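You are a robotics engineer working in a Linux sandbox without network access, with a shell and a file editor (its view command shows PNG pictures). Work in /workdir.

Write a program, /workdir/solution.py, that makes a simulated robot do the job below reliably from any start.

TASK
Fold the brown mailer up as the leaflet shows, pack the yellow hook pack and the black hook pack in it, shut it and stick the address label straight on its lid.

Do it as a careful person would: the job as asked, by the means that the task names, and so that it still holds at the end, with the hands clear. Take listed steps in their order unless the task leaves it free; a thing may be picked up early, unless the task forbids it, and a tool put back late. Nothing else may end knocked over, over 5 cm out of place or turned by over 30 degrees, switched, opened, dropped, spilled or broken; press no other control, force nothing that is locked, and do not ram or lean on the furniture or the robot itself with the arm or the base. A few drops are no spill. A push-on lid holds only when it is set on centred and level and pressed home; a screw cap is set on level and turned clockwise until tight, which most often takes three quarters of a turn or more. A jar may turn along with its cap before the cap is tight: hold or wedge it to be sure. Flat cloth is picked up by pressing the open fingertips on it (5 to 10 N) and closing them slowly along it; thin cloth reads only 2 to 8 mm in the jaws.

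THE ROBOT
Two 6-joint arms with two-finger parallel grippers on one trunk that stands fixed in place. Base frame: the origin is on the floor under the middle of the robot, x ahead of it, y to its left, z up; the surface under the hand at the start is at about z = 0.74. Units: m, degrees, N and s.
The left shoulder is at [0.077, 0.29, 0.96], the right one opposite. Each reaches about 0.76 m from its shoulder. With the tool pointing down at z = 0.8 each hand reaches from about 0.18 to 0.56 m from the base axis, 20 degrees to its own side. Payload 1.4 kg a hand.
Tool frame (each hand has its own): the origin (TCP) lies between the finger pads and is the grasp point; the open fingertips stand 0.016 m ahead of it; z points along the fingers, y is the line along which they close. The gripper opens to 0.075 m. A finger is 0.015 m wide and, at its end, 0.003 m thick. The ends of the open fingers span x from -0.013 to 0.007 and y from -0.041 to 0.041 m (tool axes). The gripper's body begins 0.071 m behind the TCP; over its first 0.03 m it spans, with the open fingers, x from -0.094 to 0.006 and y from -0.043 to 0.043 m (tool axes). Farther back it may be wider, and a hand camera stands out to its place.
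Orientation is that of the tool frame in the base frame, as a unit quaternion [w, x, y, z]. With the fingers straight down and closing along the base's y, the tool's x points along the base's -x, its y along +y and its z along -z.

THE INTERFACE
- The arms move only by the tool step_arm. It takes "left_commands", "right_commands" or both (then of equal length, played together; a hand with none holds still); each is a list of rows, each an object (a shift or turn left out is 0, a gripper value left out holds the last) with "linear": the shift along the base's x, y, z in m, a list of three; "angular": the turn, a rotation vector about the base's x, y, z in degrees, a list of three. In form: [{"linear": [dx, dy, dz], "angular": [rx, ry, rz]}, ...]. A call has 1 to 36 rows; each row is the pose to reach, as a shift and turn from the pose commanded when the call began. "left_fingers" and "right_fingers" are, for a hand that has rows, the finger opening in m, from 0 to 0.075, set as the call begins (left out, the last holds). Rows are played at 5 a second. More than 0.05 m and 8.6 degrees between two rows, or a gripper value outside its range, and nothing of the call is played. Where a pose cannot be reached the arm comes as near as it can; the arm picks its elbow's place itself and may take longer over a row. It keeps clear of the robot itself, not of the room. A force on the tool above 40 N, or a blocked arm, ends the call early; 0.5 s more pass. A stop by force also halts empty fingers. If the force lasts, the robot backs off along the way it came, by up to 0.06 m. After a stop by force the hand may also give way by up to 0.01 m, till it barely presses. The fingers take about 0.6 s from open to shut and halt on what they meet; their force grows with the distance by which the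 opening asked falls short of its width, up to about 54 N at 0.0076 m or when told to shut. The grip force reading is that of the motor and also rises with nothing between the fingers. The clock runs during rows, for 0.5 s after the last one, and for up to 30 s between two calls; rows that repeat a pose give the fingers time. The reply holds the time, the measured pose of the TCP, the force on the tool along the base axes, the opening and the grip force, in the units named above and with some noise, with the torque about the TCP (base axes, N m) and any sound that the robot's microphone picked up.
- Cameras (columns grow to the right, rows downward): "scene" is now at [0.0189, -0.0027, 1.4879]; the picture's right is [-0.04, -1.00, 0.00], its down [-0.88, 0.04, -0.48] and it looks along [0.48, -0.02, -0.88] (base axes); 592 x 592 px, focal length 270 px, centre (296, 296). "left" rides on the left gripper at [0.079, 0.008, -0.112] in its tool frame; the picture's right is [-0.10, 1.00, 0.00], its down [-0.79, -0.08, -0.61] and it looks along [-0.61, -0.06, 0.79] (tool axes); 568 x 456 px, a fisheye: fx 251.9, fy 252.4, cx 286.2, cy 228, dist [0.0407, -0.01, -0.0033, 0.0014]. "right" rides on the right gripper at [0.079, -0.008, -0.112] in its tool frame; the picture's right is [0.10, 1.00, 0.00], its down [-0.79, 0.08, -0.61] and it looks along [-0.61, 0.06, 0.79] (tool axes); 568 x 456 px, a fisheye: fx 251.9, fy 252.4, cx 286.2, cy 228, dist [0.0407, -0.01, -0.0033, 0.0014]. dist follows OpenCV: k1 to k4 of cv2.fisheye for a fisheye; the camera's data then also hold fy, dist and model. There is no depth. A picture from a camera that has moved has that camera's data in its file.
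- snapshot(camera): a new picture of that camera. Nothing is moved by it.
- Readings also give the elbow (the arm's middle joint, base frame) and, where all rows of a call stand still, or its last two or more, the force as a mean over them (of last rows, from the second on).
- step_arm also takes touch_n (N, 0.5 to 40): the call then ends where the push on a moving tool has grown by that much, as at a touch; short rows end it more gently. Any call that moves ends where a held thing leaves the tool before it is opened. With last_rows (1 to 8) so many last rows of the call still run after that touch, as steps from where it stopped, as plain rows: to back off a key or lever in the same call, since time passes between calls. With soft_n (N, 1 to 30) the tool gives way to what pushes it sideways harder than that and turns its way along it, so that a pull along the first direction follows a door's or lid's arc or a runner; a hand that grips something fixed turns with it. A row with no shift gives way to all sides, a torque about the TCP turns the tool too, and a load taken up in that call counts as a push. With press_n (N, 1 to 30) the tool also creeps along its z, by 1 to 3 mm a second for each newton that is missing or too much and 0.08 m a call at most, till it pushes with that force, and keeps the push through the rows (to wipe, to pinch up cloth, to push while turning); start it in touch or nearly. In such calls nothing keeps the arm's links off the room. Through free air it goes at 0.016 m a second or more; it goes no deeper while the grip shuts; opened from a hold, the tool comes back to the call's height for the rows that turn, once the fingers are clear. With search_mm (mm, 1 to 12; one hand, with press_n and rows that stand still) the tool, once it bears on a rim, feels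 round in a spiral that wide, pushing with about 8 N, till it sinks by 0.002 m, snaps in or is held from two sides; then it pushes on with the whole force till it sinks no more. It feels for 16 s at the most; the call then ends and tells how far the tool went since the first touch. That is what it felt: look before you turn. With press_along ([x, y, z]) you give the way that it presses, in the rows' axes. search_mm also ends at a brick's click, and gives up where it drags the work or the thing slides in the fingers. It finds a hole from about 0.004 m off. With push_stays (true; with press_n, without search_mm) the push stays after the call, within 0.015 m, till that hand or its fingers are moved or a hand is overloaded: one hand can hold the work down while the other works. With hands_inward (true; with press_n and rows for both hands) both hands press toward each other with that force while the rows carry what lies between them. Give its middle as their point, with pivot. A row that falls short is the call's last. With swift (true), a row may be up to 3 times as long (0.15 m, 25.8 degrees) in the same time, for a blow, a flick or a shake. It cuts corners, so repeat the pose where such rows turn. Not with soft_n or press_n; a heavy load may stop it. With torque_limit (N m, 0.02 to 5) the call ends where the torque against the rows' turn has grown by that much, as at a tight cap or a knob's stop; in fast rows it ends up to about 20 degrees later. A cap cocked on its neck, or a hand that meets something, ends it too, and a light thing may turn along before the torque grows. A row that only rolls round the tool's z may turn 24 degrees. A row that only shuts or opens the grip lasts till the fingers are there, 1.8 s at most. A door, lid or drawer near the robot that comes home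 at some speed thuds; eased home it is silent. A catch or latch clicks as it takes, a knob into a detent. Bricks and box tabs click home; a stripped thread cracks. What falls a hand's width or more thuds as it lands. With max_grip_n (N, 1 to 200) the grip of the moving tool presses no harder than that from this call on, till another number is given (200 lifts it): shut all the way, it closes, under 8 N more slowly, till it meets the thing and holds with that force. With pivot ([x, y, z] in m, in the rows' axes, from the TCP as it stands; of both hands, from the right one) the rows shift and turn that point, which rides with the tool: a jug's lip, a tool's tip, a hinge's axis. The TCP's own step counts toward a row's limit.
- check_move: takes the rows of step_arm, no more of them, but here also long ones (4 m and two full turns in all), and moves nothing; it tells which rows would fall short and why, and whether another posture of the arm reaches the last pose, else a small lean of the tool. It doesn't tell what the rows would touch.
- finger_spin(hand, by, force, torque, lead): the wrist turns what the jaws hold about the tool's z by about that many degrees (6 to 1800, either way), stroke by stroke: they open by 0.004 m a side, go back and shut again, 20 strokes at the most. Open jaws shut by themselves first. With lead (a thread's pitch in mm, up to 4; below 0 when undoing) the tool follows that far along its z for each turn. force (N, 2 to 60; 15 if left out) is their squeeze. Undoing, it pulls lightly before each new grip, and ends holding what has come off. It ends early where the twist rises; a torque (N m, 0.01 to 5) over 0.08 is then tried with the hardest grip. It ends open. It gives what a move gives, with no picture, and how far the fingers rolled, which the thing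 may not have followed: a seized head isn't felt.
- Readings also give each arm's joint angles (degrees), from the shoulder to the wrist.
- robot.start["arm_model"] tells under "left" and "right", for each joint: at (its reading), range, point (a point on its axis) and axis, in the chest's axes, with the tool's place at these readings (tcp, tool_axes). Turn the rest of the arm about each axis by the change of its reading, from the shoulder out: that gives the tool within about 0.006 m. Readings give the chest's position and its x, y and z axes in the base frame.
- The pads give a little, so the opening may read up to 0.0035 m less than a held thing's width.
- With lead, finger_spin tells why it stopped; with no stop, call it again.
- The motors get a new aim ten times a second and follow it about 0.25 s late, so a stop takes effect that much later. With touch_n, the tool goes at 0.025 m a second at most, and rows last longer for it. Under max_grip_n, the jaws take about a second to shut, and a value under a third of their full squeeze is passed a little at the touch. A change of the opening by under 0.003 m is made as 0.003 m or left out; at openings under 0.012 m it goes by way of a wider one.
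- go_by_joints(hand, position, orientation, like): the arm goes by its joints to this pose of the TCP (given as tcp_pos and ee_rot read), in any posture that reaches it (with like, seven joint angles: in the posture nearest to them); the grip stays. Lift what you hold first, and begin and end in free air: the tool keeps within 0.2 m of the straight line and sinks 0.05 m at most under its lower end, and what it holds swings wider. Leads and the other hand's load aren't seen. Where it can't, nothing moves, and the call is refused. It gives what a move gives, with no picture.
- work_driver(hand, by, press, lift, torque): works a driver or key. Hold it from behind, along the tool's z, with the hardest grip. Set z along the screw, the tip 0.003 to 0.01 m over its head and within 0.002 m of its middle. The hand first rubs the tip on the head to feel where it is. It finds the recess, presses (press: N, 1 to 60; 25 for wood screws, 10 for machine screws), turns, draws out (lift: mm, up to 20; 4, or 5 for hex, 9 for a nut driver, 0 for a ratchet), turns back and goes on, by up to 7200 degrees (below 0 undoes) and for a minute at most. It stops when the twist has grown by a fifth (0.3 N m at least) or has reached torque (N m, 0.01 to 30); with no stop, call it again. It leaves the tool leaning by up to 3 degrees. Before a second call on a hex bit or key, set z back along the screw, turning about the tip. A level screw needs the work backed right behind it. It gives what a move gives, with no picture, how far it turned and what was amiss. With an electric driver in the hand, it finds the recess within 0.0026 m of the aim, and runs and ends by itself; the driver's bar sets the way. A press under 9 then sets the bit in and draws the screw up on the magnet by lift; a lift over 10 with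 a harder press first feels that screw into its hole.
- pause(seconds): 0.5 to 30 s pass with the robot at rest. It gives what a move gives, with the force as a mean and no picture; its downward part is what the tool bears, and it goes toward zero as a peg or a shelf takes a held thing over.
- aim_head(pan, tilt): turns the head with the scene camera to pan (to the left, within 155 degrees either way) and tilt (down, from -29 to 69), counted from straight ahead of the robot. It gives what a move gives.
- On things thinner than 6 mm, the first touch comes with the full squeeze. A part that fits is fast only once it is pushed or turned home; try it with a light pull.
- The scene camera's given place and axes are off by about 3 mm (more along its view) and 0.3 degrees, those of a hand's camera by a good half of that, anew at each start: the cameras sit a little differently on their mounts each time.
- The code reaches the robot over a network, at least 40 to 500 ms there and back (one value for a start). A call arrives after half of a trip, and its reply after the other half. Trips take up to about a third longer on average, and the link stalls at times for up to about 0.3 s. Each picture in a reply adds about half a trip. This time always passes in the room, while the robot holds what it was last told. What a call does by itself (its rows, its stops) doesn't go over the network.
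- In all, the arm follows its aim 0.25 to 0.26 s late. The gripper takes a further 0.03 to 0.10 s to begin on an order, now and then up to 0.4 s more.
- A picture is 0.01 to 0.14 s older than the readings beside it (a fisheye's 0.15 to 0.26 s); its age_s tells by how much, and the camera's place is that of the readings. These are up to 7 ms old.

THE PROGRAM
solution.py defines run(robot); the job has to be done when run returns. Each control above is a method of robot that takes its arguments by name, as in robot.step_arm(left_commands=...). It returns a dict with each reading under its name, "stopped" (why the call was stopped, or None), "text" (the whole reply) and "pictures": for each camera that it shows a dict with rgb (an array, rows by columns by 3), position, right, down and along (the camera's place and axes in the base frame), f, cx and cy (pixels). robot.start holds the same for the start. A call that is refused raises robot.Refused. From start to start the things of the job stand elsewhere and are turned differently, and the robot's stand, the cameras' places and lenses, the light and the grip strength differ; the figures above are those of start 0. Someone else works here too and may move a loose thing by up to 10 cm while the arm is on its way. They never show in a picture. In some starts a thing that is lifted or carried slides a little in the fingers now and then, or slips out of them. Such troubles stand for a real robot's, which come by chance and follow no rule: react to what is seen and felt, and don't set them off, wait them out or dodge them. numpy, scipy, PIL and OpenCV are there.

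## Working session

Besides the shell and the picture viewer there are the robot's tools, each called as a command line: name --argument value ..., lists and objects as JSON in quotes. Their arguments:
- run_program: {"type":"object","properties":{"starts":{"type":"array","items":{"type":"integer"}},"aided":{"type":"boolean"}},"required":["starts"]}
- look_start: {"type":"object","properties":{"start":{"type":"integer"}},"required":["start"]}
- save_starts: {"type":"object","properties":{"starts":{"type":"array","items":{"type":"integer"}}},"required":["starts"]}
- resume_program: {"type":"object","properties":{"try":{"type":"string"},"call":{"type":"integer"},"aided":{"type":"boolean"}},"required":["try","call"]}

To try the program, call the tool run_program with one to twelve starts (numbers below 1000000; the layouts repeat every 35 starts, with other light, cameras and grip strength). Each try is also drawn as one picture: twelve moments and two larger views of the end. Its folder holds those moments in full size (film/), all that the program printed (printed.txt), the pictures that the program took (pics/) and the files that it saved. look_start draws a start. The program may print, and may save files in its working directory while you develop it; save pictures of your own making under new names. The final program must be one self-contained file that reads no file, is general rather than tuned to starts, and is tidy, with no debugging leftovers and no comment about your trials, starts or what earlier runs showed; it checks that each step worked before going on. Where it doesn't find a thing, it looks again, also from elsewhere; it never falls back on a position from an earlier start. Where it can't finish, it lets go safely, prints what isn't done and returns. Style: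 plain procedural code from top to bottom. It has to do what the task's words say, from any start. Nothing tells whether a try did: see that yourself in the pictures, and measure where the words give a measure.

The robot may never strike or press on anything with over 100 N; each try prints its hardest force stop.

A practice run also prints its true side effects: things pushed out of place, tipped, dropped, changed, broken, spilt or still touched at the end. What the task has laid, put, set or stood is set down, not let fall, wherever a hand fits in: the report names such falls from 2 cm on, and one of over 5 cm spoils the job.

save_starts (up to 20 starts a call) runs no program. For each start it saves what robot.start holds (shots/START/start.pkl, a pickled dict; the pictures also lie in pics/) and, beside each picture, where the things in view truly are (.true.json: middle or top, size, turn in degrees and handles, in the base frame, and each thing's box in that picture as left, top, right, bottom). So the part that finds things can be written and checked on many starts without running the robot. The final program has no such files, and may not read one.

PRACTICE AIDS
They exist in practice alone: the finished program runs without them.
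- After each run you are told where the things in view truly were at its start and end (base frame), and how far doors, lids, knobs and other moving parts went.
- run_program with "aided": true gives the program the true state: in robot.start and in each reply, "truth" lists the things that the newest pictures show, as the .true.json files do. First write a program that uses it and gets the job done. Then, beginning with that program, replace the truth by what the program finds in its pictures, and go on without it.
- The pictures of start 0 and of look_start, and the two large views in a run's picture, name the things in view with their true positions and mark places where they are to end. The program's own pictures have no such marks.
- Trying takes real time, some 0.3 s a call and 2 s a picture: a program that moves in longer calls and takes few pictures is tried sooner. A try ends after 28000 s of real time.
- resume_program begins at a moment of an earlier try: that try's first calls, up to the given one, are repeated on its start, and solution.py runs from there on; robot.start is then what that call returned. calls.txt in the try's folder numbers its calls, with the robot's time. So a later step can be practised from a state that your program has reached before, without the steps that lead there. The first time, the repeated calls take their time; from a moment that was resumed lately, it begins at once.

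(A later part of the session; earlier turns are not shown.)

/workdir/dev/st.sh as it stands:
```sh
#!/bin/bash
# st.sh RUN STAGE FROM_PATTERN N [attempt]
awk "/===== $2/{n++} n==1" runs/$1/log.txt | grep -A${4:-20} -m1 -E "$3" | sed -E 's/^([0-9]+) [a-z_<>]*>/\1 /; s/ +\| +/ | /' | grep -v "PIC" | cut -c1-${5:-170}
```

```bash
cd /workdir; for r in 16; do echo "== $r"; dev/st.sh 115_start$r fold_side_left "roll_side" 95 210 | grep -v "right_back_wall\|push_lid\|leave_lid\|travel\|release\|hold_front\|pinch\|track" ; done
```

```text
== 16
148 roll_side L(-8,70,56)d(-0,3,2)F(-1,2,1)w60.0 R(-59,-39,34)d(4,0,0)F(-1,-2,10)w2.4 | lbe=96 lt=65 li=23 box-2,+1,-0
149 roll_side L(5,74,44)d(3,-5,7)F(2,-1,4)w46.1 R(-59,-39,34)d(4,1,1)F(2,-1,11)w2.4 | lt=68 li=45 box-2,+1,-0
150 roll_side L(16,74,31)d(2,0,3)F(-2,0,4)w27.6 R(-59,-39,34)d(5,0,1)F(2,0,9)w2.4 | lbe=89 lt=59 li=94 box-1,+1,-0
151 roll_side L(36,78,24)d(-5,-3,0)F(-5,2,6)w28.1 R(-59,-39,34)d(5,-0,1)F(-3,-1,10)w2.4 | li=102 box-1,+1,-0
152 roll_side L(36,85,24)d(-2,-4,1)F(-2,0,3)w13.2 R(-59,-39,34)d(6,-0,1)F(-2,-1,10)w2.4 | lt=52 li=121 box+0,+0,-1
153 grip L(36,85,24)d(-2,-4,1)F(-1,-1,1)w13.0 | box+0,+0,-1
154 bear_down L(36,85,17)d(1,-8,12)F(-5,-0,17)w12.5 R(-59,-39,34)d(6,-0,1)F(-1,-0,8)w2.4 | lt=55 box+0,+0,-1
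156 grip R(-59,-39,34)d(1,-2,-1)F(-1,-3,0)w30.5 | box+0,+0,-1
163 right_both_walls L(36,85,28)d(-1,-1,-3)F(2,-2,-4)w8.4 | box-1,+2,-2
166 grip R(-58,-42,33)d(1,1,-2)F(0,-1,2)w2.4 | box+0,+2,-2
169 bear_down L(36,85,17)d(3,-3,11)F(-4,1,18)w8.4 R(-56,-42,33)d(6,2,-0)F(0,1,6)w2.4 | box+3,+3,-0
170 grip L(36,85,17)d(3,-6,11)F(-4,-1,18)w14.4 | lt=71 li=103 box+3,+3,-0
171 slide_tabs L(36,85,27)d(-0,-1,-3)F(2,-3,-1)w14.4 R(-56,-42,33)d(6,2,0)F(0,0,8)w2.4 | lt=69 li=106 box+3,+3,-0
172 bear_down L(36,85,17)d(3,-6,11)F(-4,2,17)w14.4 R(-56,-42,33)d(6,2,0)F(0,0,6)w2.4 | li=103 box+3,+3,-0
173 grip L(36,85,17)d(3,-6,11)F(-4,3,16)w13.2 | box+3,+3,-0
174 grip L(36,85,17)d(3,-6,11)F(-5,3,19)w11.8 | lbe=91 li=107 box+4,+2,-0
175 grip L(36,85,17)d(4,-8,11)F(-2,1,17)w17.0 | lt=75 li=95 box+4,+2,-0
176 slide_tabs L(36,85,27)d(-1,-2,-2)F(0,0,-1)w13.9 R(-56,-42,33)d(8,4,2)F(0,1,0)w2.4 | lt=67 li=107 box+4,+3,-0 !! stopped in row 3 (left hand): the held thing left the tool; the commanded pose is now the meas
177 slide_tabs L(36,85,27)d(-1,-1,-1)F(4,-3,-2)w13.9 R(-56,-42,33)d(6,2,-0)F(0,0,7)w2.4 | box+3,+3,-0
178 bear_down L(36,85,17)d(-0,-5,10)F(-2,1,16)w13.9 R(-56,-42,33)d(6,2,-0)F(0,1,6)w2.4 | lt=70 li=104 box+3,+3,-0
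179 grip L(36,85,17)d(-0,-5,10)F(-5,3,17)w12.0 | li=107 box+3,+3,-0
180 grip L(36,85,17)d(-0,-4,10)F(-4,2,17)w8.9 | li=111 box+3,+3,-0
182 grip R(-56,-42,33)d(-1,-3,-3)F(-0,-0,0)w30.5 | box+3,+3,-0
189 right_both_walls L(36,85,28)d(-4,1,-4)F(1,-3,-4)w8.9 | box+1,+4,-1
192 grip R(-58,-42,33)d(-0,-3,-3)F(-0,-2,2)w2.4 | F=87 box-0,+5,-1
195 bear_down L(36,85,17)d(-2,-0,10)F(-6,3,16)w8.9 R(-56,-42,33)d(4,-1,-2)F(-2,1,8)w2.4 | box+0,+6,-0
196 grip L(36,85,17)d(-2,-2,10)F(-4,1,18)w13.9 | B=84 box+0,+6,-0
197 slide_tabs L(36,85,27)d(-5,3,-4)F(-1,-1,-1)w14.2 R(-56,-42,33)d(4,-0,-1)F(-2,-0,10)w2.4 | li=107 box+0,+6,-0
198 bear_down L(36,85,17)d(-1,-2,10)F(-6,2,18)w14.2 R(-56,-42,33)d(4,-0,-2)F(-2,0,8)w2.4 | li=105 box+0,+6,-0
199 grip L(36,85,17)d(-1,-2,10)F(-7,4,19)w12.5 | box+0,+6,-0
200 grip L(36,85,17)d(-1,-2,10)F(-5,4,20)w12.0 | li=107 box+0,+6,-0
201 grip L(36,85,17)d(-1,-1,9)F(-6,2,20)w14.2 | box+0,+6,-0
202 slide_tabs L(36,85,27)d(-4,3,-3)F(1,-1,-1)w13.9 R(-56,-42,33)d(4,-1,-1)F(-2,-1,10)w2.4 | box+0,+6,-0
203 bear_down L(36,85,17)d(0,-2,10)F(-3,1,19)w13.9 R(-56,-42,33)d(4,-0,-1)F(-0,2,7)w2.4 | box+0,+6,-0
204 grip L(36,85,17)d(0,-2,10)F(-4,2,18)w12.0 | box+0,+6,-0
205 grip L(36,85,17)d(0,-1,10)F(-4,2,18)w8.9 | li=110 box+0,+5,-0
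207 grip R(-56,-42,33)d(1,-2,-3)F(-1,0,-0)w30.5 | box+0,+5,-0
214 right_both_walls L(36,85,28)d(-3,2,-4)F(2,-2,-4)w8.9 | box-0,+5,-1
217 grip R(-58,-42,33)d(-1,-4,-4)F(-2,-1,1)w2.4 | F=87 box-0,+5,-1
220 bear_down L(36,85,17)d(-2,-1,10)F(-7,5,19)w8.9 R(-56,-42,33)d(3,-3,-3)F(-1,1,7)w2.4 | box-1,+6,-0
221 grip L(36,85,17)d(-2,-3,10)F(-7,4,18)w13.9 | B=83 box-1,+6,-0
222 slide_tabs L(36,85,27)d(-5,1,-3)F(-2,1,-2)w13.9 R(-56,-42,33)d(3,-3,-3)F(-2,0,8)w2.4 | li=107 box-1,+6,-0
223 bear_down L(36,85,17)d(-2,-3,10)F(-6,3,19)w13.9 R(-56,-42,33)d(3,-2,-3)F(-2,1,6)w2.4 | li=105 box-1,+6,-0
224 grip L(36,85,17)d(-2,-3,10)F(-5,2,19)w12.5 | box-1,+6,-0
225 grip L(36,85,17)d(-2,-3,10)F(-4,3,20)w12.2 | box-1,+6,-0
226 grip L(36,85,17)d(-1,-4,10)F(-7,2,19)w16.6 | box-1,+6,-0
227 slide_tabs L(36,85,27)d(-4,2,-3)F(2,-3,-3)w13.7 R(-56,-42,33)d(3,-3,-3)F(-1,1,8)w2.4 | li=107 box-2,+6,-0
228 bear_down L(36,85,17)d(-1,-2,10)F(-4,1,17)w13.9 R(-56,-42,33)d(3,-3,-3)F(-1,1,7)w2.4 | box-2,+6,-0
229 grip L(36,85,17)d(-1,-2,10)F(-4,1,19)w12.2 | box-2,+6,-0
230 grip L(36,85,17)d(-1,-1,10)F(-5,2,20)w10.6 | box-2,+6,-0
231 lock_side L(36,85,24)d(-4,3,-1)F(1,-2,-2)w9.1 R(-56,-42,33)d(3,-3,-3)F(-1,1,10)w2.4 | li=111 box-2,+6,-0
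232 lock_side L(36,85,90)d(-2,0,0)F(-1,-0,-3)w35.0 R(-56,-42,33)d(3,-3,-3)F(-1,1,7)w2.4 | lbe=84 lo=52 lt=41 li=71 box-2,+6,-0
234 grip R(-56,-42,33)d(0,-4,-4)F(-2,-0,1)w30.2 | F=55 B=79 box+17,+8,+4
FAILED Failed('the tabs of the left side wall did not click home') lfe=90 rfe=25 lbe=84 lo=52 lt=40 li=70 rt=1 lw=4 rw=1
237 clear_hands L(-2,211,129)d(-1,1,0)F(-2,-0,0)w35.0 | box+17,+8,+4
238 grip L(-2,211,129)d(-1,1,0)F(-2,1,0)w55.0 | box+17,+8,+4
239 clear_hands L(-14,224,175)d(-2,-0,-0)F(-1,-1,-2)w55.0 | box+17,+8,+4
240 clear_hands L(-14,224,175)d(-2,-0,-0)F(0,-0,-1)w55.0 | box+17,+8,+4
242 clear_hands R(-4,-212,126)d(-1,-2,-1)F(2,-0,2)w30.2 | box+17,+8,+4
```

```bash
cd /workdir; for r in 16 21 34 24 10 27 29 30 32 33 39 61; do echo "== $r"; dev/st.sh 115_start$r fold_side_left "bear_down" 200 210 | grep -m1 -B0 "" ; dev/st.sh 115_start$r fold_side_left "bear_down" 200 210 | grep -m1 "click"; done; sed -n 110,304p src/h_fold.py | grep -n "def hold_front_wall" -A32
```

```text
== 16
154 bear_down L(36,85,17)d(1,-8,12)F(-5,-0,17)w12.5 R(-59,-39,34)d(6,-0,1)F(-1,-0,8)w2.4 | lt=55 box+0,+0,-1
FAILED Failed('the tabs of the left side wall did not click home') lfe=90 rfe=25 lbe=84 lo=52 lt=40 li=70 rt=1 lw=4 rw=1
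== 21
143 bear_down L(36,85,17)d(0,-0,10)F(-2,1,16)w9.0 R(-58,-38,34)d(4,-1,2)F(-2,-3,15)w2.3 | box+6,-2,-1
FAILED Failed('the tabs of the left side wall did not click home') lfe=89 lbe=83 lo=52 lt=42 li=66 rt=1 lw=12 rw=5
== 34
145 bear_down L(36,85,17)d(-0,-2,9)F(-5,2,17)w8.5 R(-58,-43,34)d(6,1,1)F(-1,-3,10)w2.2 | box+6,+4,-0
FAILED Failed('the tabs of the left side wall did not click home') lfe=90 rfe=25 lbe=86 lo=52 lt=41 li=66 rt=1 lw=12 rw=4
== 24
160 bear_down L(36,85,17)d(-0,0,9)F(-8,3,18)w8.7 R(-60,-39,34)d(10,3,8)F(-3,-5,19)w2.6 | box-2,+1,-1
201 grip L(36,85,17)d(-1,-0,7)F(-5,1,19)w13.9 | lt=85 li=96 box-4,+2,-1 !! heard: click, click
== 10
155 bear_down L(36,85,17)d(-0,-2,8)F(-4,1,19)w9.0 R(-62,-38,34)d(9,-2,6)F(-1,-3,11)w2.5 | box+2,-2,-0
162 leave_lid L(36,85,17)d(1,-3,7)F(-2,-0,17)w9.3 R(89,-150,79)d(-2,-2,-3)F(6,-1,-1)w0.0 | F=86 Lid=1 box-0,-3,-2 !! heard: click, click
== 27
161 bear_down L(36,85,17)d(-1,0,6)F(-8,1,20)w9.2 R(-64,-38,34)d(9,-0,10)F(-2,-2,9)w2.6 | B=84 lt=80 li=100 box+4,-5,-1 !! heard: click, click
161 bear_down L(36,85,17)d(-1,0,6)F(-8,1,20)w9.2 R(-64,-38,34)d(9,-0,10)F(-2,-2,9)w2.6 | B=84 lt=80 li=100 box+4,-5,-1 !! heard: click, click
== 29
160 bear_down L(36,85,17)d(-3,-1,7)F(-8,1,24)w9.0 R(-66,-33,34)d(11,-2,9)F(-2,-2,13)w2.6 | B=82 box+5,-2,-1
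167 leave_lid L(36,85,17)d(-2,-4,6)F(-5,1,21)w9.6 R(89,-150,79)d(-2,-1,-3)F(-6,0,1)w0.0 | F=86 box+2,-5,-4 !! heard: click, click
== 30
158 bear_down L(36,85,17)d(-0,-3,10)F(-6,4,17)w8.7 R(-64,-38,34)d(11,1,7)F(-1,-2,13)w2.6 | box+8,+2,-1
174 grip L(36,85,17)d(2,-6,9)F(-1,1,14)w13.6 | lt=82 li=97 box+9,+0,-1 !! heard: click, click
== 32
159 bear_down L(36,85,17)d(1,-1,9)F(-6,0,22)w9.4 R(-65,-32,34)d(7,-2,7)F(-0,-2,12)w2.5 | lt=72 li=108 box-4,-4,-1
165 push_lid L(36,85,17)d(2,-3,9)F(-6,3,18)w9.7 R(49,-58,81)d(10,-0,1)F(5,1,-1)w0.0 | F=86 B=91 li=99 box-5,-5,-3 !! heard: click, click
== 33
155 bear_down L(36,85,17)d(2,-2,7)F(-3,1,15)w9.2 R(-63,-32,34)d(9,-1,12)F(-2,-5,14)w2.6 | lt=77 li=103 box+3,-1,-2
159 travel R(-0,-210,130)d(-3,2,-3)F(-4,0,-1)w30.4 | B=85 box+3,-1,-2 !! heard: click, click
== 39
168 bear_down L(36,85,17)d(3,-4,9)F(-6,0,19)w9.0 R(-62,-39,34)d(8,-1,6)F(-2,-3,12)w2.5 | lt=63 li=116 box+4,+2,-1
183 bear_down L(36,85,17)d(-2,1,6)F(-6,1,21)w9.3 R(-56,-42,33)d(1,1,-1)F(-1,0,10)w2.2 | lt=80 li=100 box-1,+8,-0 !! heard: click, click
== 61
156 bear_down L(36,85,17)d(1,-2,8)F(-4,1,15)w9.2 R(-60,-39,34)d(5,1,2)F(0,-3,12)w2.2 | box+4,-9,-1
164 travel R(-0,-210,130)d(-2,1,-0)F(4,-1,1)w0.0 | F=86 Lid=1 lt=80 box+2,-11,-3 !! heard: click, click
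86:def hold_front_wall(hand, place=None, angle=88):
87-    """Pinches the front wall, stands it upright, slides the mailer to a place by it and holds it down there."""
88-    along = -0.042 * SIDE[hand]
89-    at_angle = lambda a: on_front_wall(hand, a, along, 35)
90-    move({hand: [(at_angle(a), (0, 0, -3)) for a in np.linspace(pinch_front_wall(hand, along, 35), angle, 3)[1:]]}, speed=0.08)
91-    S["angles"]["front"] = angle
92-    if place is not None:
93-        S["box"] = place
94-        move({hand: raised(at_angle(angle), 0.002), other(hand): way_aside(other(hand))[-1]}, speed=0.08, rest=1)
95-        S["box"] = shifted(place, (tool(hand) - S["aim"][hand])[:3, 3] * (1, 1, 0))
96-    move({hand: [at_angle(angle), (at_angle(angle), (0, 0, -8))]})
97-    S["hold"] = hand, at_angle(angle), 8
98-
99-
100-def bring_to(place):
101-    """Slides the mailer to a place by its front wall, unless it is about there."""
102-    if distance(S["box"], place) > 0.015 or angle_between(S["box"], place) > 5:
103-        front = S["angles"]["front"]
104-        landed = lambda angle: place @ inv(S["box"]) @ on_front_wall("right", angle, 0.042, 35)
105-        hold_front_wall("right", place, easiest("right", lambda angle: [landed(angle), backed(landed(angle), 0.06)], (68, 75, 82, 88)))
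106-        release(0.066)
107-        S["angles"]["front"] = front
108-        step_aside(*HANDS)
109-        track("front", "back")
110-
111-
112-def on_wing(back, lid, fold):
113-    """The pose, in the mailer's frame, of the left jaws on the lid's wing: at these slopes of the back wall and the lid,
114-    and this fold of the wing."""
115-    return placings({"back": back, "lid": lid - back, "left wing": fold})["left wing"] @ hand_pose((0.168, 0.09, 0.0015), (-0.06, -1, 0))
116-
117-
118-def lift_lid(place):
```

```bash
cd /workdir; for r in 21 34; do echo "== $r"; dev/st.sh 115_start$r fold_side_left "roll_side" 50 200 | grep -v "release\|pinch\|track" | cut -c1-150; done; sed -n 1,40p dev/col.py
```

```text
== 21
137 roll_side L(-8,70,56)d(-1,2,3)F(-3,2,1)w60.3 R(-58,-38,34)d(4,-1,2)F(-0,-2,17)w2.3 | lt=60 li=23 box+5,-2,-1
138 roll_side L(5,74,44)d(0,-2,5)F(1,-1,2)w46.5 R(-58,-38,34)d(4,-1,2)F(-0,-3,16)w2.3 | lt=67 li=47 box+5,-2,-1
139 roll_side L(16,74,31)d(-1,4,0)F(-2,2,3)w26.7 R(-58,-38,34)d(4,-1,2)F(0,-3,16)w2.3 | li=88 box+5,-2,-1
140 roll_side L(36,78,24)d(-5,1,-2)F(-3,3,3)w26.7 R(-58,-38,34)d(4,-1,2)F(-3,-5,17)w2.3 | lt=70 li=91 box+5,-2,-1
141 roll_side L(36,85,24)d(-3,3,-1)F(2,-3,-2)w10.8 R(-58,-38,34)d(4,-1,2)F(-2,-3,18)w2.3 | lfe=90 li=109 box+6,-2,-1
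142 grip L(36,85,24)d(-4,3,-1)F(2,-2,1)w9.0 | box+6,-2,-1
143 bear_down L(36,85,17)d(0,-0,10)F(-2,1,16)w9.0 R(-58,-38,34)d(4,-1,2)F(-2,-3,15)w2.3 | box+6,-2,-1
145 grip R(-58,-38,34)d(4,-2,-1)F(-0,-2,3)w30.4 | F=82 box+6,-2,-1
147 travel R(0,-210,130)d(-1,-1,-3)F(1,-0,-0)w30.4 | box+5,-2,-1
148 travel R(104,-150,71)d(-1,-1,-2)F(1,-1,2)w0.0 | box+5,-2,-1
149 push_lid L(36,85,17)d(-0,1,9)F(-6,5,15)w9.4 R(49,-58,81)d(26,-8,-2)F(4,-4,1)w0.0 | Lid=2 lt=72 rw=12 box+7,-0,-1 t2
150 leave_lid L(36,85,17)d(1,-1,9)F(-3,2,14)w9.0 R(89,-150,79)d(-1,1,-3)F(-2,2,2)w0.0 | B=85 rw=5 box+4,-1,-2 t1
151 travel R(0,-210,130)d(1,0,1)F(5,-1,1)w0.0 | box+4,-2,-3
152 right_both_walls L(36,85,28)d(-4,3,-4)F(-0,0,-2)w9.0 | box+4,-1,-2
153 travel R(-59,-71,74)d(-0,-0,-3)F(1,-0,3)w40.0 | box+4,-1,-2
155 grip R(-58,-42,33)d(-1,-1,-2)F(-1,-2,2)w2.3 | F=87 box+4,-0,-1
156 hold_front_wall R(-56,-42,33)d(1,0,-1)F(-3,-0,4)w2.3 | F=90 box+4,-0,-1
157 hold_front_wall R(-56,-42,33)d(3,2,-1)F(-0,1,9)w2.3 | box+4,-0,-1
158 bear_down L(36,85,17)d(-1,2,9)F(-4,2,16)w9.0 R(-56,-42,33)d(3,2,-1)F(0,1,8)w2.3 | box+4,-0,-1
159 grip L(36,85,17)d(-1,0,10)F(-5,1,16)w14.0 | lt=70 box+4,-0,-1
160 slide_tabs L(36,85,27)d(-5,2,-4)F(-2,1,-1)w14.3 R(-56,-42,33)d(3,2,-1)F(-1,-0,10)w2.3 | lt=68 li=107 box+4,-0,-1
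161 bear_down L(36,85,17)d(-1,-1,9)F(-3,2,15)w14.3 R(-56,-42,33)d(3,2,-1)F(-2,1,8)w2.3 | lt=70 li=104 box+4,-0,-1
162 grip L(36,85,17)d(-1,-1,9)F(-3,2,16)w12.9 | box+4,-0,-1
163 grip L(36,85,17)d(-1,-1,9)F(-3,3,17)w12.2 | li=107 box+4,-0,-1
164 grip L(36,85,17)d(-1,-1,10)F(-3,4,15)w15.0 | box+4,-0,-1
165 slide_tabs L(36,85,27)d(-4,3,-4)F(0,1,-1)w13.1 R(-56,-42,33)d(3,2,-1)F(-0,-0,9)w2.3 | lt=68 box+4,-0,-1
166 bear_down L(36,85,17)d(0,0,10)F(-4,3,16)w13.1 R(-56,-42,33)d(3,2,-1)F(1,-0,8)w2.3 | box+4,-0,-1
167 grip L(36,85,17)d(0,1,10)F(-6,4,17)w10.8 | box+4,-0,-1
168 grip L(36,85,17)d(0,2,10)F(-5,2,16)w9.0 | li=110 box+4,-0,-1
170 grip R(-56,-42,33)d(-0,-2,-2)F(-3,1,-0)w30.1 | box+4,-0,-1
172 travel R(0,-210,130)d(-3,-1,-3)F(-4,2,-2)w30.1 | box+5,+0,-1
173 travel R(104,-150,71)d(-2,1,-2)F(-2,2,2)w0.0 | box+5,+0,-1
174 push_lid L(36,85,17)d(0,-1,9)F(-7,5,16)w9.0 R(49,-58,81)d(12,-3,-4)F(1,-1,1)w0.0 | B=91 box+4,-2,-2
175 leave_lid L(36,85,17)d(1,-0,10)F(-2,0,15)w9.0 R(89,-150,79)d(-1,-1,-1)F(-2,2,1)w0.0 | F=83 box+4,-2,-2
176 travel R(0,-210,130)d(-1,-1,0)F(2,1,2)w0.0 | box+4,-2,-2
177 right_both_walls L(36,85,28)d(-3,3,-5)F(-1,1,-2)w9.0 | box+3,-2,-2
178 travel R(-59,-71,74)d(-2,-0,-1)F(-1,-2,2)w40.0 | box+4,-2,-2
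180 grip R(-58,-42,33)d(0,0,-1)F(-2,-3,2)w2.3 | F=87 box+5,-2,-1
181 hold_front_wall R(-56,-42,33)d(2,1,-1)F(-3,-2,6)w2.3 | F=90 box+5,-2,-1
182 hold_front_wall R(-56,-42,33)d(3,2,0)F(-0,-2,10)w2.3 | box+6,-2,-1
183 bear_down L(36,85,17)d(1,-1,9)F(-6,2,16)w9.0 R(-56,-42,33)d(4,1,0)F(-2,-0,8)w2.3 | box+5,-2,-1
184 grip L(36,85,17)d(1,-3,10)F(-5,1,18)w14.0 | box+5,-2,-1
185 slide_tabs L(36,85,27)d(-3,1,-3)F(1,-1,-2)w14.0 R(-56,-42,33)d(4,1,0)F(-2,-0,10)w2.3 | B=86 lt=68 li=107 box+5,-2,-1
186 bear_down L(36,85,17)d(-1,-2,9)F(-4,2,15)w14.0 R(-56,-42,33)d(4,1,0)F(-3,-0,8)w2.3 | lt=70 li=104 box+5,-2,-1
187 grip L(36,85,17)d(-0,-2,9)F(-3,0,16)w12.6 | li=106 box+5,-3,-1
== 34
139 roll_side L(-8,70,56)d(1,6,2)F(-2,3,1)w60.0 R(-58,-43,34)d(5,0,1)F(-1,-1,9)w2.2 | lt=56 li=33 box+5,+5,-0
140 roll_side L(5,74,44)d(-4,-0,1)F(2,-1,2)w46.0 R(-58,-43,34)d(6,1,1)F(1,-1,10)w2.2 | lt=74 li=50 box+5,+5,-0
141 roll_side L(16,74,31)d(-4,3,-2)F(-2,-0,3)w28.3 R(-58,-43,34)d(6,1,1)F(2,-1,9)w2.2 | lt=76 li=80 box+5,+5,-0
142 roll_side L(36,78,24)d(-6,1,-3)F(-6,3,5)w28.3 R(-58,-43,34)d(6,1,1)F(-3,-3,12)w2.2 | li=84 box+6,+4,-0
143 roll_side L(36,85,24)d(-3,1,-1)F(2,-4,-3)w11.0 R(-58,-43,34)d(6,1,1)F(-2,-2,8)w2.2 | lfe=90 lt=69 li=109 box+6,+4,-0
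144 grip L(36,85,24)d(-4,2,-1)F(2,-1,-0)w8.5 | box+6,+4,-0
145 bear_down L(36,85,17)d(-0,-2,9)F(-5,2,17)w8.5 R(-58,-43,34)d(6,1,1)F(-1,-3,10)w2.2 | box+6,+4,-0
147 grip R(-58,-43,34)d(4,-0,-0)F(0,-1,1)w30.2 | F=84 box+6,+4,-0
149 travel R(0,-210,130)d(-2,-0,-2)F(-4,-1,-2)w30.2 | box+6,+4,-0
150 travel R(104,-150,71)d(1,-2,-1)F(-1,1,4)w0.0 | box+6,+4,-0
151 push_lid L(36,85,17)d(-0,-2,9)F(-7,5,18)w9.0 R(49,-58,81)d(29,-10,-3)F(5,-4,-3)w0.0 | Lid=5 lt=72 rw=12 box+7,+5,-0 t2
152 leave_lid L(36,85,17)d(2,-1,9)F(-4,1,14)w8.8 R(89,-150,79)d(-1,1,0)F(-5,3,1)w0.0 | rw=2 box+8,+6,-0 t1
153 travel R(0,-210,130)d(2,0,1)F(3,-1,-0)w0.0 | Lid=-1 box+7,+5,-1
154 right_both_walls L(36,85,28)d(-2,3,-5)F(3,-1,-4)w8.8 | box+7,+6,-1
155 travel R(-59,-71,74)d(-1,-1,-1)F(1,-1,3)w40.0 | box+7,+6,-1
157 grip R(-58,-42,33)d(1,-2,-2)F(-1,-3,1)w2.2 | F=86 box+6,+7,-1
158 hold_front_wall R(-56,-42,33)d(3,-1,-1)F(-2,-2,2)w2.2 | F=89 box+6,+7,-1
159 hold_front_wall R(-56,-42,33)d(4,-0,-0)F(-2,-1,8)w2.2 | box+6,+7,-1
160 bear_down L(36,85,17)d(1,0,9)F(-1,-1,16)w8.5 R(-56,-42,33)d(4,-0,-0)F(-3,-0,7)w2.2 | box+6,+7,-1
161 grip L(36,85,17)d(1,-2,9)F(-2,-0,15)w13.5 | lt=70 box+6,+7,-1
162 slide_tabs L(36,85,27)d(-3,3,-3)F(4,-2,-2)w13.5 R(-56,-42,33)d(5,-0,-1)F(-1,1,5)w2.2 | li=106 box+6,+7,-1
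163 bear_down L(36,85,17)d(-0,-2,9)F(-4,2,16)w13.8 R(-56,-42,33)d(5,-0,-1)F(-1,1,6)w2.2 | box+6,+7,-1
164 grip L(36,85,17)d(-0,-1,9)F(-3,0,17)w12.7 | box+6,+7,-1
165 grip L(36,85,17)d(-0,-1,9)F(-3,1,18)w11.8 | box+6,+7,-1
166 grip L(36,85,17)d(0,-2,9)F(-4,1,16)w16.0 | box+6,+7,-1
167 slide_tabs L(36,85,27)d(-3,3,-4)F(-2,0,-2)w13.0 R(-56,-42,33)d(5,-0,-0)F(-1,-0,7)w2.2 | box+6,+7,-1
168 bear_down L(36,85,17)d(1,-1,9)F(-3,0,16)w13.0 R(-56,-42,33)d(5,-0,-0)F(-1,0,5)w2.2 | box+6,+7,-1
169 grip L(36,85,17)d(1,-1,9)F(-6,3,18)w11.0 | li=108 box+6,+7,-1
170 grip L(36,85,17)d(1,-0,9)F(-6,3,18)w10.0 | box+6,+7,-1
172 grip R(-56,-42,33)d(2,-2,-2)F(-2,-0,1)w30.2 | F=82 li=111 box+7,+6,-1
174 travel R(0,-210,130)d(-2,-0,-2)F(-4,0,-2)w30.2 | box+8,+6,-1
175 travel R(104,-150,71)d(1,-1,-2)F(-1,0,2)w0.0 | box+8,+6,-1
176 push_lid L(36,85,17)d(0,-1,9)F(-6,5,16)w9.5 R(49,-58,81)d(27,-9,-3)F(6,-4,-2)w0.0 | B=84 Lid=3 li=109 rw=12 box+6,+7,-1 t2
177 leave_lid L(36,85,17)d(2,-0,9)F(-3,-1,16)w9.0 R(89,-150,79)d(-1,0,1)F(-4,3,2)w0.0 | rw=3 box+7,+6,-2 t1
178 travel R(0,-210,130)d(2,0,2)F(3,-1,1)w0.0 | Lid=-1 box+6,+6,-2 t1
179 right_both_walls L(36,85,28)d(-2,2,-5)F(0,0,-1)w9.0 | box+6,+7,-2
180 travel R(-59,-71,74)d(-0,-2,-1)F(0,-1,3)w40.0 | box+6,+7,-2
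182 grip R(-58,-42,33)d(2,1,-1)F(-1,-2,1)w2.5 | F=86 box+7,+7,-1
183 hold_front_wall R(-56,-42,33)d(4,1,0)F(-1,-1,3)w2.2 | F=89 box+8,+6,-1
184 hold_front_wall R(-56,-42,33)d(6,2,2)F(-2,0,8)w2.2 | box+8,+6,-1
185 bear_down L(36,85,17)d(1,-1,9)F(-3,2,18)w9.0 R(-56,-42,33)d(6,1,1)F(-3,1,8)w2.2 | box+8,+6,-1
186 grip L(36,85,17)d(1,-2,9)F(-4,2,17)w14.0 | box+8,+6,-1
187 slide_tabs L(36,85,27)d(-3,1,-4)F(2,-1,-3)w14.0 R(-56,-42,33)d(6,1,1)F(-2,-0,10)w2.2 | li=106 box+8,+6,-0
188 bear_down L(36,85,17)d(1,-2,9)F(-2,-0,13)w14.0 R(-56,-42,33)d(6,1,1)F(-2,-0,9)w2.2 | li=104 box+8,+6,-0
189 grip L(36,85,17)d(1,-2,9)F(-1,-0,16)w12.5 | box+8,+6,-0
exec(open('/workdir/dev/lib.py').read())
import re
from scipy.spatial import cKDTree
def hull_pts(P,step=0.003):
    from scipy.spatial import ConvexHull
    P=np.array(P,float)/1000; H=ConvexHull(P); out=[]
    for s in H.simplices:
        a,b,c=P[s]; n=int(max(np.linalg.norm(b-a),np.linalg.norm(c-a),np.linalg.norm(c-b))/step)+1
        for i in range(n+1):
            for j in range(n+1-i): out.append(a+(b-a)*i/n+(c-a)*j/n)
    out=np.array(out); _,k=np.unique(np.round(out/step*1.5),axis=0,return_index=True); return out[k]
FING=hull_pts([(7,0,16),(-4,0,16),(7,3,16),(-4,3,16),(7,8,-10),(-45,0,-17),(-45,5,-17),(-90,0,-40),(-90,5,-40),(7,25,-52),(7,0,-71),(7,25,-71),(-90,0,-71),(-90,10,-71)])
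BODY=hull_pts([(x,y,z) for x in(-94,6) for y in(-43,43) for z in(-71,-101)])
MOT=hull_pts([(-44+30*np.cos(a),30*np.sin(a),z) for a in np.arange(0,6.28,.5) for z in(-101,-190)])
def parts(h,w):
    CAM=hull_pts([(79+x,8*SIDE[h]+y,-112+z) for x in(-17,17) for y in(-17,17) for z in(-17,17)])
    return {'f+':FING+[0,w/2,0],'f-':FING*[1,-1,1]-[0,w/2,0],'body':BODY,'mot':MOT,'cam':CAM}
if __name__=='__main__':
  d=pickle.load(open('runs/014_start0/col.pkl','rb'))
  res=[];free=[]
  for L,Lr,wl,wr,Ts,txt in d:
    m=re.search(r'\(row (\d+): the arm would meet the other',txt)
    pl={k:cKDTree(apply(Lr,v)) for k,v in parts('left',wl).items()}; pr=parts('right',wr)
    def dist(T):
        return min((t.query(apply(T,v))[0].min()*1000,a,b) for a,t in pl.items() for b,v in pr.items())
    if m:
        i=int(m.group(1))-3
        if i<1: continue
        res.append((round(dist(Ts[i-1])[0]),round(dist(Ts[i])[0]),*dist(Ts[i])[1:],wl,wr))
    elif 'every' in txt: free.append(round(dist(Ts[-1])[0]))
  for r in sorted(res,key=lambda r:(r[2],r[3],r[0])): print(*r,end=' | ')
  print(sorted(free))
```

```bash
cd /workdir; for r in 24 27 33 30; do echo "== $r"; dev/st.sh 115_start$r fold_side_left "get_under_side" 70 200 | awk '/click/{print; exit} {print}' | grep -v "release\|pinch\|track\|travel" | cut -c1-150 | (if [ $r = 24 ]; then tail -32; else tail -n +4; fi); done
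```

```text
== 24
156 roll_side L(36,78,24)d(-6,0,-4)F(-4,2,2)w27.8 R(-60,-39,34)d(8,2,8)F(-3,-5,16)w2.6 | li=80 box-3,-0,-1
157 roll_side L(36,85,24)d(-5,1,-3)F(-0,-1,-0)w14.2 R(-60,-39,34)d(10,5,10)F(0,0,1)w2.6 | lfe=90 lt=70 li=104 box-2,+1,-1 !! stopped in row 2 (left ha
158 roll_side L(36,85,24)d(-5,1,-2)F(2,-1,-1)w10.4 R(-60,-39,34)d(9,3,8)F(-3,-7,18)w2.6 | li=109 box-2,+1,-1
159 grip L(36,85,24)d(-5,2,-2)F(2,-0,-0)w8.7 | li=111 box-2,+1,-1
160 bear_down L(36,85,17)d(-0,0,9)F(-8,3,18)w8.7 R(-60,-39,34)d(10,3,8)F(-3,-5,19)w2.6 | box-2,+1,-1
162 grip R(-60,-39,34)d(3,-1,0)F(-1,-2,3)w29.6 | box-2,+1,-1
166 push_lid L(36,85,17)d(-0,1,9)F(-7,5,18)w9.0 R(49,-58,81)d(28,-11,-7)F(7,-4,-4)w0.0 | B=85 li=109 rw=14 box+0,+2,+0 t2
167 leave_lid L(36,85,17)d(1,-0,9)F(-3,1,17)w8.7 R(89,-150,79)d(-2,-3,-3)F(-2,1,-0)w0.0 | F=85 rw=5 box-2,+1,-2
169 right_both_walls L(36,85,28)d(-4,3,-4)F(0,-1,-3)w8.7 | box-3,+2,-2 t1
172 grip R(-58,-42,33)d(1,-3,-2)F(-0,-2,2)w2.3 | F=86 box-4,+3,-2 t1
173 hold_front_wall R(-56,-42,33)d(3,-2,-2)F(-3,-1,4)w2.3 | F=89 box-3,+3,-2 t1
174 hold_front_wall R(-56,-42,33)d(4,-0,-2)F(-2,-1,10)w2.3 | box-4,+3,-1
175 bear_down L(36,85,17)d(-0,2,8)F(-9,3,20)w8.7 R(-56,-42,33)d(5,-0,-2)F(-2,-1,10)w2.3 | box-3,+3,-1
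176 grip L(36,85,17)d(-0,1,9)F(-7,2,19)w13.9 | box-3,+3,-2
177 slide_tabs L(36,85,27)d(-4,3,-6)F(-0,-0,-1)w13.6 R(-56,-42,33)d(4,-0,-2)F(-2,-1,10)w2.3 | box-3,+3,-2
178 bear_down L(36,85,17)d(0,1,8)F(-6,2,21)w13.9 R(-56,-42,33)d(5,-0,-2)F(-1,-1,10)w2.3 | li=105 box-3,+3,-2
179 grip L(36,85,17)d(0,1,8)F(-7,3,21)w12.5 | box-3,+3,-2
180 grip L(36,85,17)d(0,1,8)F(-7,3,22)w11.9 | li=108 box-3,+3,-2
181 grip L(36,85,17)d(0,0,8)F(-8,2,19)w15.1 | box-3,+3,-2
182 slide_tabs L(36,85,27)d(-5,3,-6)F(1,-0,-3)w14.8 R(-56,-42,33)d(4,-0,-2)F(-2,-0,10)w2.3 | box-3,+3,-2
183 bear_down L(36,85,17)d(-0,1,9)F(-6,2,19)w15.1 R(-56,-42,33)d(5,-0,-2)F(-1,-0,10)w2.3 | li=106 box-3,+3,-2
184 grip L(36,85,17)d(-0,1,9)F(-7,3,20)w11.9 | box-3,+3,-2
185 grip L(36,85,17)d(-0,1,9)F(-6,4,22)w10.7 | li=109 box-3,+3,-2
187 grip R(-56,-42,33)d(1,-2,-4)F(-0,1,0)w30.2 | box-3,+2,-2
191 push_lid L(36,85,17)d(-1,0,8)F(-7,4,18)w9.0 R(49,-58,81)d(14,-4,-4)F(5,-1,-2)w0.0 | B=91 Lid=5 lt=76 li=104 box-3,+2,-2
192 leave_lid L(36,85,17)d(0,1,8)F(-5,2,20)w9.0 R(89,-150,79)d(0,-3,-2)F(-0,1,-2)w0.0 | F=83 box-3,+2,-2
194 right_both_walls L(36,85,28)d(-3,3,-5)F(3,-1,-5)w9.0 | box-3,+1,-2 t1
197 grip R(-58,-42,33)d(1,-3,-3)F(-0,-3,2)w2.3 | F=87 box-4,+1,-2
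198 hold_front_wall R(-56,-42,33)d(3,-3,-3)F(-4,-1,5)w2.3 | box-4,+2,-2
199 hold_front_wall R(-56,-42,33)d(4,0,-1)F(-3,-2,12)w2.3 | F=89 box-4,+2,-1
200 bear_down L(36,85,17)d(-2,1,7)F(-6,2,21)w9.0 R(-56,-42,33)d(4,0,-1)F(-3,-2,12)w2.3 | box-4,+2,-1
201 grip L(36,85,17)d(-1,-0,7)F(-5,1,19)w13.9 | lt=85 li=96 box-4,+2,-1 !! heard: click, click
== 27
153 raise_flat_side L(-20,148,90)d(-0,0,-3)F(-4,-4,2)w0.0 R(-64,-38,34)d(8,-0,10)F(-2,-4,12)w2.6 | lo=52 box+3,-5,+0
154 raise_flat_side L(-4,78,79)d(1,4,-1)F(4,5,-2)w59.6 R(-64,-38,34)d(8,-0,10)F(-3,-3,10)w2.6 | Lid=1 lbe=91 lo=90 lt=22 li=13 box+3,-5,+0
155 roll_side L(-8,70,56)d(-0,1,3)F(3,3,0)w59.7 R(-64,-38,34)d(9,-0,10)F(1,-1,14)w2.6 | B=82 lt=63 li=19 box+3,-5,+0
156 roll_side L(5,74,44)d(-3,-1,1)F(2,0,2)w45.8 R(-64,-38,34)d(9,-0,10)F(-2,-4,10)w2.6 | lt=71 li=47 box+3,-5,+0
157 roll_side L(16,74,31)d(-5,3,-3)F(-2,1,5)w28.0 R(-64,-38,34)d(9,0,10)F(1,-0,10)w2.6 | lt=79 li=75 box+3,-5,+0
158 roll_side L(36,78,24)d(-7,0,-5)F(-4,2,5)w28.0 R(-64,-38,34)d(9,-0,10)F(-1,-2,12)w2.6 | lt=82 li=77 box+4,-5,+0
159 roll_side L(36,85,24)d(-5,2,-4)F(0,-1,0)w11.2 R(-64,-38,34)d(9,-0,10)F(-1,-2,12)w2.6 | lfe=90 lt=70 li=108 box+4,-5,-1
160 grip L(36,85,24)d(-6,2,-4)F(1,-1,0)w9.1 | li=111 box+4,-5,-1
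161 bear_down L(36,85,17)d(-1,0,6)F(-8,1,20)w9.2 R(-64,-38,34)d(9,-0,10)F(-2,-2,9)w2.6 | B=84 lt=80 li=100 box+4,-5,-1 !! heard: click, click
== 33
146 raise_flat_side L(-20,148,90)d(-2,2,-3)F(3,2,-2)w0.0 R(-63,-32,34)d(8,-2,12)F(-2,-4,15)w2.6 | lo=48 lt=12 li=8 box+2,-2,-2
147 raise_flat_side L(-4,78,79)d(-1,3,-1)F(2,3,-1)w60.4 R(-63,-32,34)d(7,-2,12)F(-2,-4,17)w2.6 | lbe=91 lo=90 lt=19 li=12 box+2,-2,-2
148 roll_side L(-8,70,56)d(-2,-1,1)F(-2,1,0)w60.4 R(-63,-32,34)d(8,-2,12)F(-1,-4,16)w2.6 | lt=66 li=17 box+2,-2,-2
149 roll_side L(5,74,44)d(-0,-3,4)F(0,-0,5)w46.5 R(-63,-32,34)d(7,-1,12)F(0,-5,15)w2.6 | lt=74 li=39 box+2,-2,-2
150 roll_side L(16,74,31)d(-2,1,-2)F(-3,1,4)w27.7 R(-63,-32,34)d(8,-1,12)F(-1,-5,15)w2.6 | lt=79 li=76 box+2,-2,-2
151 roll_side L(36,78,24)d(-4,-2,-4)F(-4,4,4)w27.7 R(-63,-32,34)d(8,-1,12)F(-3,-4,15)w2.6 | lt=83 box+3,-1,-2
152 roll_side L(36,85,24)d(-2,0,-2)F(1,-2,-0)w13.5 R(-63,-32,34)d(10,-0,15)F(-0,1,1)w2.6 | Lid=1 lfe=90 lt=70 li=109 box+3,-1,-2 !! stopped in row 2 (
153 roll_side L(36,85,24)d(-1,1,-1)F(-1,-0,-1)w11.6 R(-63,-32,34)d(9,-1,12)F(-0,-4,16)w2.6 | box+3,-1,-2
154 grip L(36,85,24)d(-1,1,-1)F(0,0,-0)w9.2 | box+3,-1,-2
155 bear_down L(36,85,17)d(2,-2,7)F(-3,1,15)w9.2 R(-63,-32,34)d(9,-1,12)F(-2,-5,14)w2.6 | lt=77 li=103 box+3,-1,-2
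157 grip R(-63,-32,34)d(7,-4,10)F(1,-0,1)w30.4 | F=83 lt=79 box+3,-1,-2
== 30
146 raise_flat_side L(-20,148,90)d(-1,2,-3)F(-3,2,3)w0.0 R(-64,-38,34)d(8,1,7)F(-2,-5,12)w2.6 | lo=48 box+5,+2,-1
147 raise_flat_side L(-4,78,79)d(1,3,-2)F(-1,4,0)w60.0 R(-64,-38,34)d(8,0,7)F(-2,-3,13)w2.6 | lfe=90 lbe=90 lo=90 lt=19 li=13 box+5,+2,-1
148 roll_side L(-8,70,56)d(1,3,2)F(-1,2,2)w60.0 R(-64,-38,34)d(9,1,7)F(-1,-3,15)w2.6 | lt=60 li=26 box+5,+2,-1
149 roll_side L(5,74,44)d(-3,-2,3)F(0,-0,4)w46.1 R(-64,-38,34)d(8,1,7)F(1,-3,14)w2.6 | lt=77 li=41 box+5,+2,-1
150 roll_side L(16,74,31)d(-3,2,-1)F(-3,2,4)w26.4 R(-64,-38,34)d(8,1,7)F(1,-2,13)w2.6 | lt=85 li=73 box+5,+2,-1
151 roll_side L(36,78,24)d(-6,-0,-3)F(-6,4,4)w26.4 R(-64,-38,34)d(9,1,7)F(1,-4,11)w2.6 | li=76 box+6,+2,-1
152 roll_side L(36,85,24)d(-3,-1,-1)F(-0,-0,-1)w14.2 R(-64,-38,34)d(12,2,10)F(0,-1,2)w2.6 | lt=70 li=104 box+7,+2,-1 !! stopped in row 2 (left hand): 
153 roll_side L(36,85,24)d(-4,-0,-1)F(1,-2,-2)w14.2 R(-64,-38,34)d(12,1,10)F(1,-1,1)w2.6 | box+7,+1,-1 !! stopped in row 1 (left hand): the held thing
154 roll_side L(36,85,24)d(-4,-2,-1)F(-0,2,0)w12.5 R(-64,-38,34)d(12,2,10)F(-1,-2,2)w2.6 | li=107 box+8,+2,-1 !! stopped in row 2 (left hand): the hel
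155 roll_side L(36,85,24)d(-3,0,0)F(3,-2,-0)w11.6 R(-64,-38,34)d(13,2,11)F(1,-1,0)w2.6 | box+8,+2,-1 !! stopped in row 1 (left hand): the held thing l
156 roll_side L(36,85,24)d(-3,0,-0)F(0,-0,0)w11.3 R(-64,-38,34)d(11,1,7)F(-2,-2,13)w2.6 | box+8,+2,-1
157 grip L(36,85,24)d(-3,1,-0)F(2,-1,0)w8.7 | lt=73 box+8,+2,-1
158 bear_down L(36,85,17)d(-0,-3,10)F(-6,4,17)w8.7 R(-64,-38,34)d(11,1,7)F(-1,-2,13)w2.6 | box+8,+2,-1
160 grip R(-64,-38,34)d(4,-3,-2)F(-0,-2,1)w29.6 | box+8,+2,-1
164 push_lid L(36,85,17)d(0,-5,10)F(-4,3,14)w9.0 R(49,-58,81)d(12,-4,-5)F(6,0,-1)w0.0 | B=91 Lid=4 box+6,+1,-2
165 leave_lid L(36,85,17)d(1,-5,10)F(-3,1,16)w8.7 R(89,-150,79)d(-2,-1,-0)F(-6,4,1)w0.0 | F=83 box+6,+1,-2
167 right_both_walls L(36,85,28)d(-1,0,-4)F(1,-2,-3)w8.7 | box+7,+1,-2
170 grip R(-58,-42,33)d(2,-1,-3)F(-1,-2,1)w2.3 | F=87 box+9,+1,-2
171 hold_front_wall R(-56,-42,33)d(4,-2,-2)F(-1,0,4)w2.3 | F=89 box+9,+1,-1
172 hold_front_wall R(-56,-42,33)d(5,-0,-2)F(-3,-1,7)w2.3 | box+9,+0,-1
173 bear_down L(36,85,17)d(1,-5,10)F(-2,1,15)w8.7 R(-56,-42,33)d(5,0,-2)F(-1,-0,7)w2.3 | box+9,+0,-1
174 grip L(36,85,17)d(2,-6,9)F(-1,1,14)w13.6 | lt=82 li=97 box+9,+0,-1 !! heard: click, click
```

```bash
cd /workdir; for r in 16 21 34; do grep -n "get_under_side" runs/115_start$r/log.txt | head -5 | cut -c1-80; ls runs/115_start$r | grep st_1 | tr '\n' ' '; echo; done; sed -n 70,120p dev/harness.py; grep -n "def push_lid" -B12 -A22 src/h_fold.py
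```

```text
154:142 fold_side>get_under_side R(-60,-49,42)d(1,-2,0)F(-0,1,2)w2.4 | ro=4 rt=3
155:143 fold_side>get_under_side L(-30,190,7)d(1,6,-2)F(0,4,1)w0.0 |  box-1,-6,-
156:144 fold_side>get_under_side R(-58,-42,34)d(4,0,1)F(-2,-2,10)w2.4 | F=90 lo=
st_100.pkl st_111.pkl st_116.pkl st_123.pkl st_130.pkl st_145.pkl 
142:131 fold_side>get_under_side R(-62,-48,42)d(2,2,3)F(1,2,3)w2.3 | ro=3 rt=4 b
143:132 fold_side>get_under_side L(-30,190,7)d(2,10,-2)F(1,5,3)w0.0 |  box+4,-10
144:133 fold_side>get_under_side R(-60,-40,34)d(3,-1,2)F(-4,-6,16)w2.3 | F=90 B=
st_100.pkl st_105.pkl st_112.pkl st_119.pkl st_134.pkl 
144:133 fold_side>get_under_side R(-58,-52,41)d(2,-0,2)F(-1,2,4)w2.5 | ro=5 rt=4
145:134 fold_side>get_under_side L(-30,190,7)d(1,8,-2)F(-2,4,4)w0.0 |  box+6,-2,
146:135 fold_side>get_under_side R(-56,-45,34)d(5,-0,1)F(-3,-2,10)w2.2 | F=89 lo
st_102.pkl st_107.pkl st_114.pkl st_121.pkl st_136.pkl 
class _Stop(BaseException): pass
def keep_trying(step, *args):
    name = '_'.join((step.__name__,) + args)
    if _SKIP and name != (_FROM or _SKIP[0]): return
    _SKIP.clear()
    if name == _UNTIL: checkpoint(name); raise _Stop
    checkpoint(name); log('=====', name, 't=%.0f' % S['robot'].t, angles_text())
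    def wrapped(*a):
        try: return step(*a)
        except Exception as e:
            log('FAILED', repr(e), angles_text()); print(f"[{S['robot'].n}] {name}", angles_text()); wrapped.n += 1
            if wrapped.n >= _TRIES or not isinstance(e, (Failed, S['robot'].Refused)): print(repr(e) if isinstance(e, Failed) else _tb.format_exc()[-700:]); look('scene'); raise _Stop
            raise
    wrapped.n = 0
    return _keep(survey if step is survey else wrapped, *args)
def track(*names, **kw):
    out = _track(*names, **kw); d = truth()
    log('   track %.2f' % out, box_text(), *['%s %.0f/%.0f' % (n, S['angles'][n], d.get([k for k in LONG if LONG[k] == n][0], -999)) for n in names], 'at', S['box'][:2, 3] * 1000, '%.0f' % yaw_of(S['box']))
    return out
_run = run
def run(robot):
    try: _run(robot)
    except _Stop: pass
    log('===== end t=%.0f cpu=%.0f' % (S['robot'].t, _time.process_time()), angles_text()); print('calls', S['robot'].n, 't=%.0f' % S['robot'].t, angles_text())
259-    S["angles"].update({"back": 46, "lid": 0, "left wing": 10})
260-    step_aside(*HANDS)
261-    track("back", also=[{"back": 0}])
262-    require(S["angles"]["back"] > 22, "the lid did not stay up")
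263-
264-
265-def behind_lid(hand, angle, radius, pitch, v=0.058, yaw=0):
266-    """The pose of shut fingers that come from the side behind the lid, at this angle of the back wall."""
267-    lean, roll = (np.interp(angle, (122, 160), ends) for ends in ((62, 32), (0, 45)))
268-    return slanted(hand, on_arc("back", angle, radius, SIDE[hand] * v, 0.0065), lean, pitch, roll, yaw=yaw)
269-
270-
271:def push_lid(hand, way, rest=0):
272-    """Pushes the back wall round its crease by the lid. way: rows of the angle, the radius, the hand's pitch and, if any, its yaw."""
273-    work(hand, [(behind_lid(hand, angle, radius, pitch, 0.058, *yaw), spring("back", angle) / radius * tangent("back", angle))
274-                for angle, radius, pitch, *yaw in way], speed=0.08, rest=rest)
275-
276-
277-def leave_lid(hand, *angles):
278-    """Lets the back wall spring back through these angles and takes the fingers out to the side."""
279-    at = lambda angle, v, yaw: behind_lid(hand, angle, 0.084, max(0, 70 - angle), v, yaw)
280-    yaw = easiest(hand, lambda yaw: [at(angles[-1], v, yaw) for v in (0.058, 0.15)], (0, 8, 16))
281-    work(hand, [at(angle, 0.058, yaw * (angle < 105)) for angle in angles] + [at(angles[-1], 0.15, yaw)], speed=0.1)
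282-
283-
284-def raise_back_wall():
285-    """Bends the back wall far over, by the lid, so that it comes to rest about upright."""
286-    bring_to(choose_place(BACK_POSES + TAKING_POSES, 0.23, WIDE_FEET)[0])
287-    start = np.clip(S["angles"]["back"] - 16, 25, 50)
288-    yaw = easiest("right", lambda yaw: [slanted("right", (-0.012, -0.172, z), 42, 0, 90, yaw=yaw) for z in (CARD, 0.03)], (0, 15, -15, 30, 45))
289-    hold("right", -0.012, -0.172, 42, 0, 90, width=0.07, yaw=yaw)
290-    held = tool("right")
291-    yaw = easiest("left", lambda yaw: [behind_lid("left", start, 0.11, 20, v, yaw) for v in (0.15, 0.058)], (0, 8, 16, 24))
292-    go("left", behind_lid("left", start, 0.11, 20, 0.15, yaw), 0)
293-    push_lid("left", [(start, 0.11, 20, yaw), (55, 0.095, 14, yaw / 2), (70, 0.082, 8), (90, 0.075, 0), (105, 0.076, 0), (122, 0.078, 5)], 1)
```

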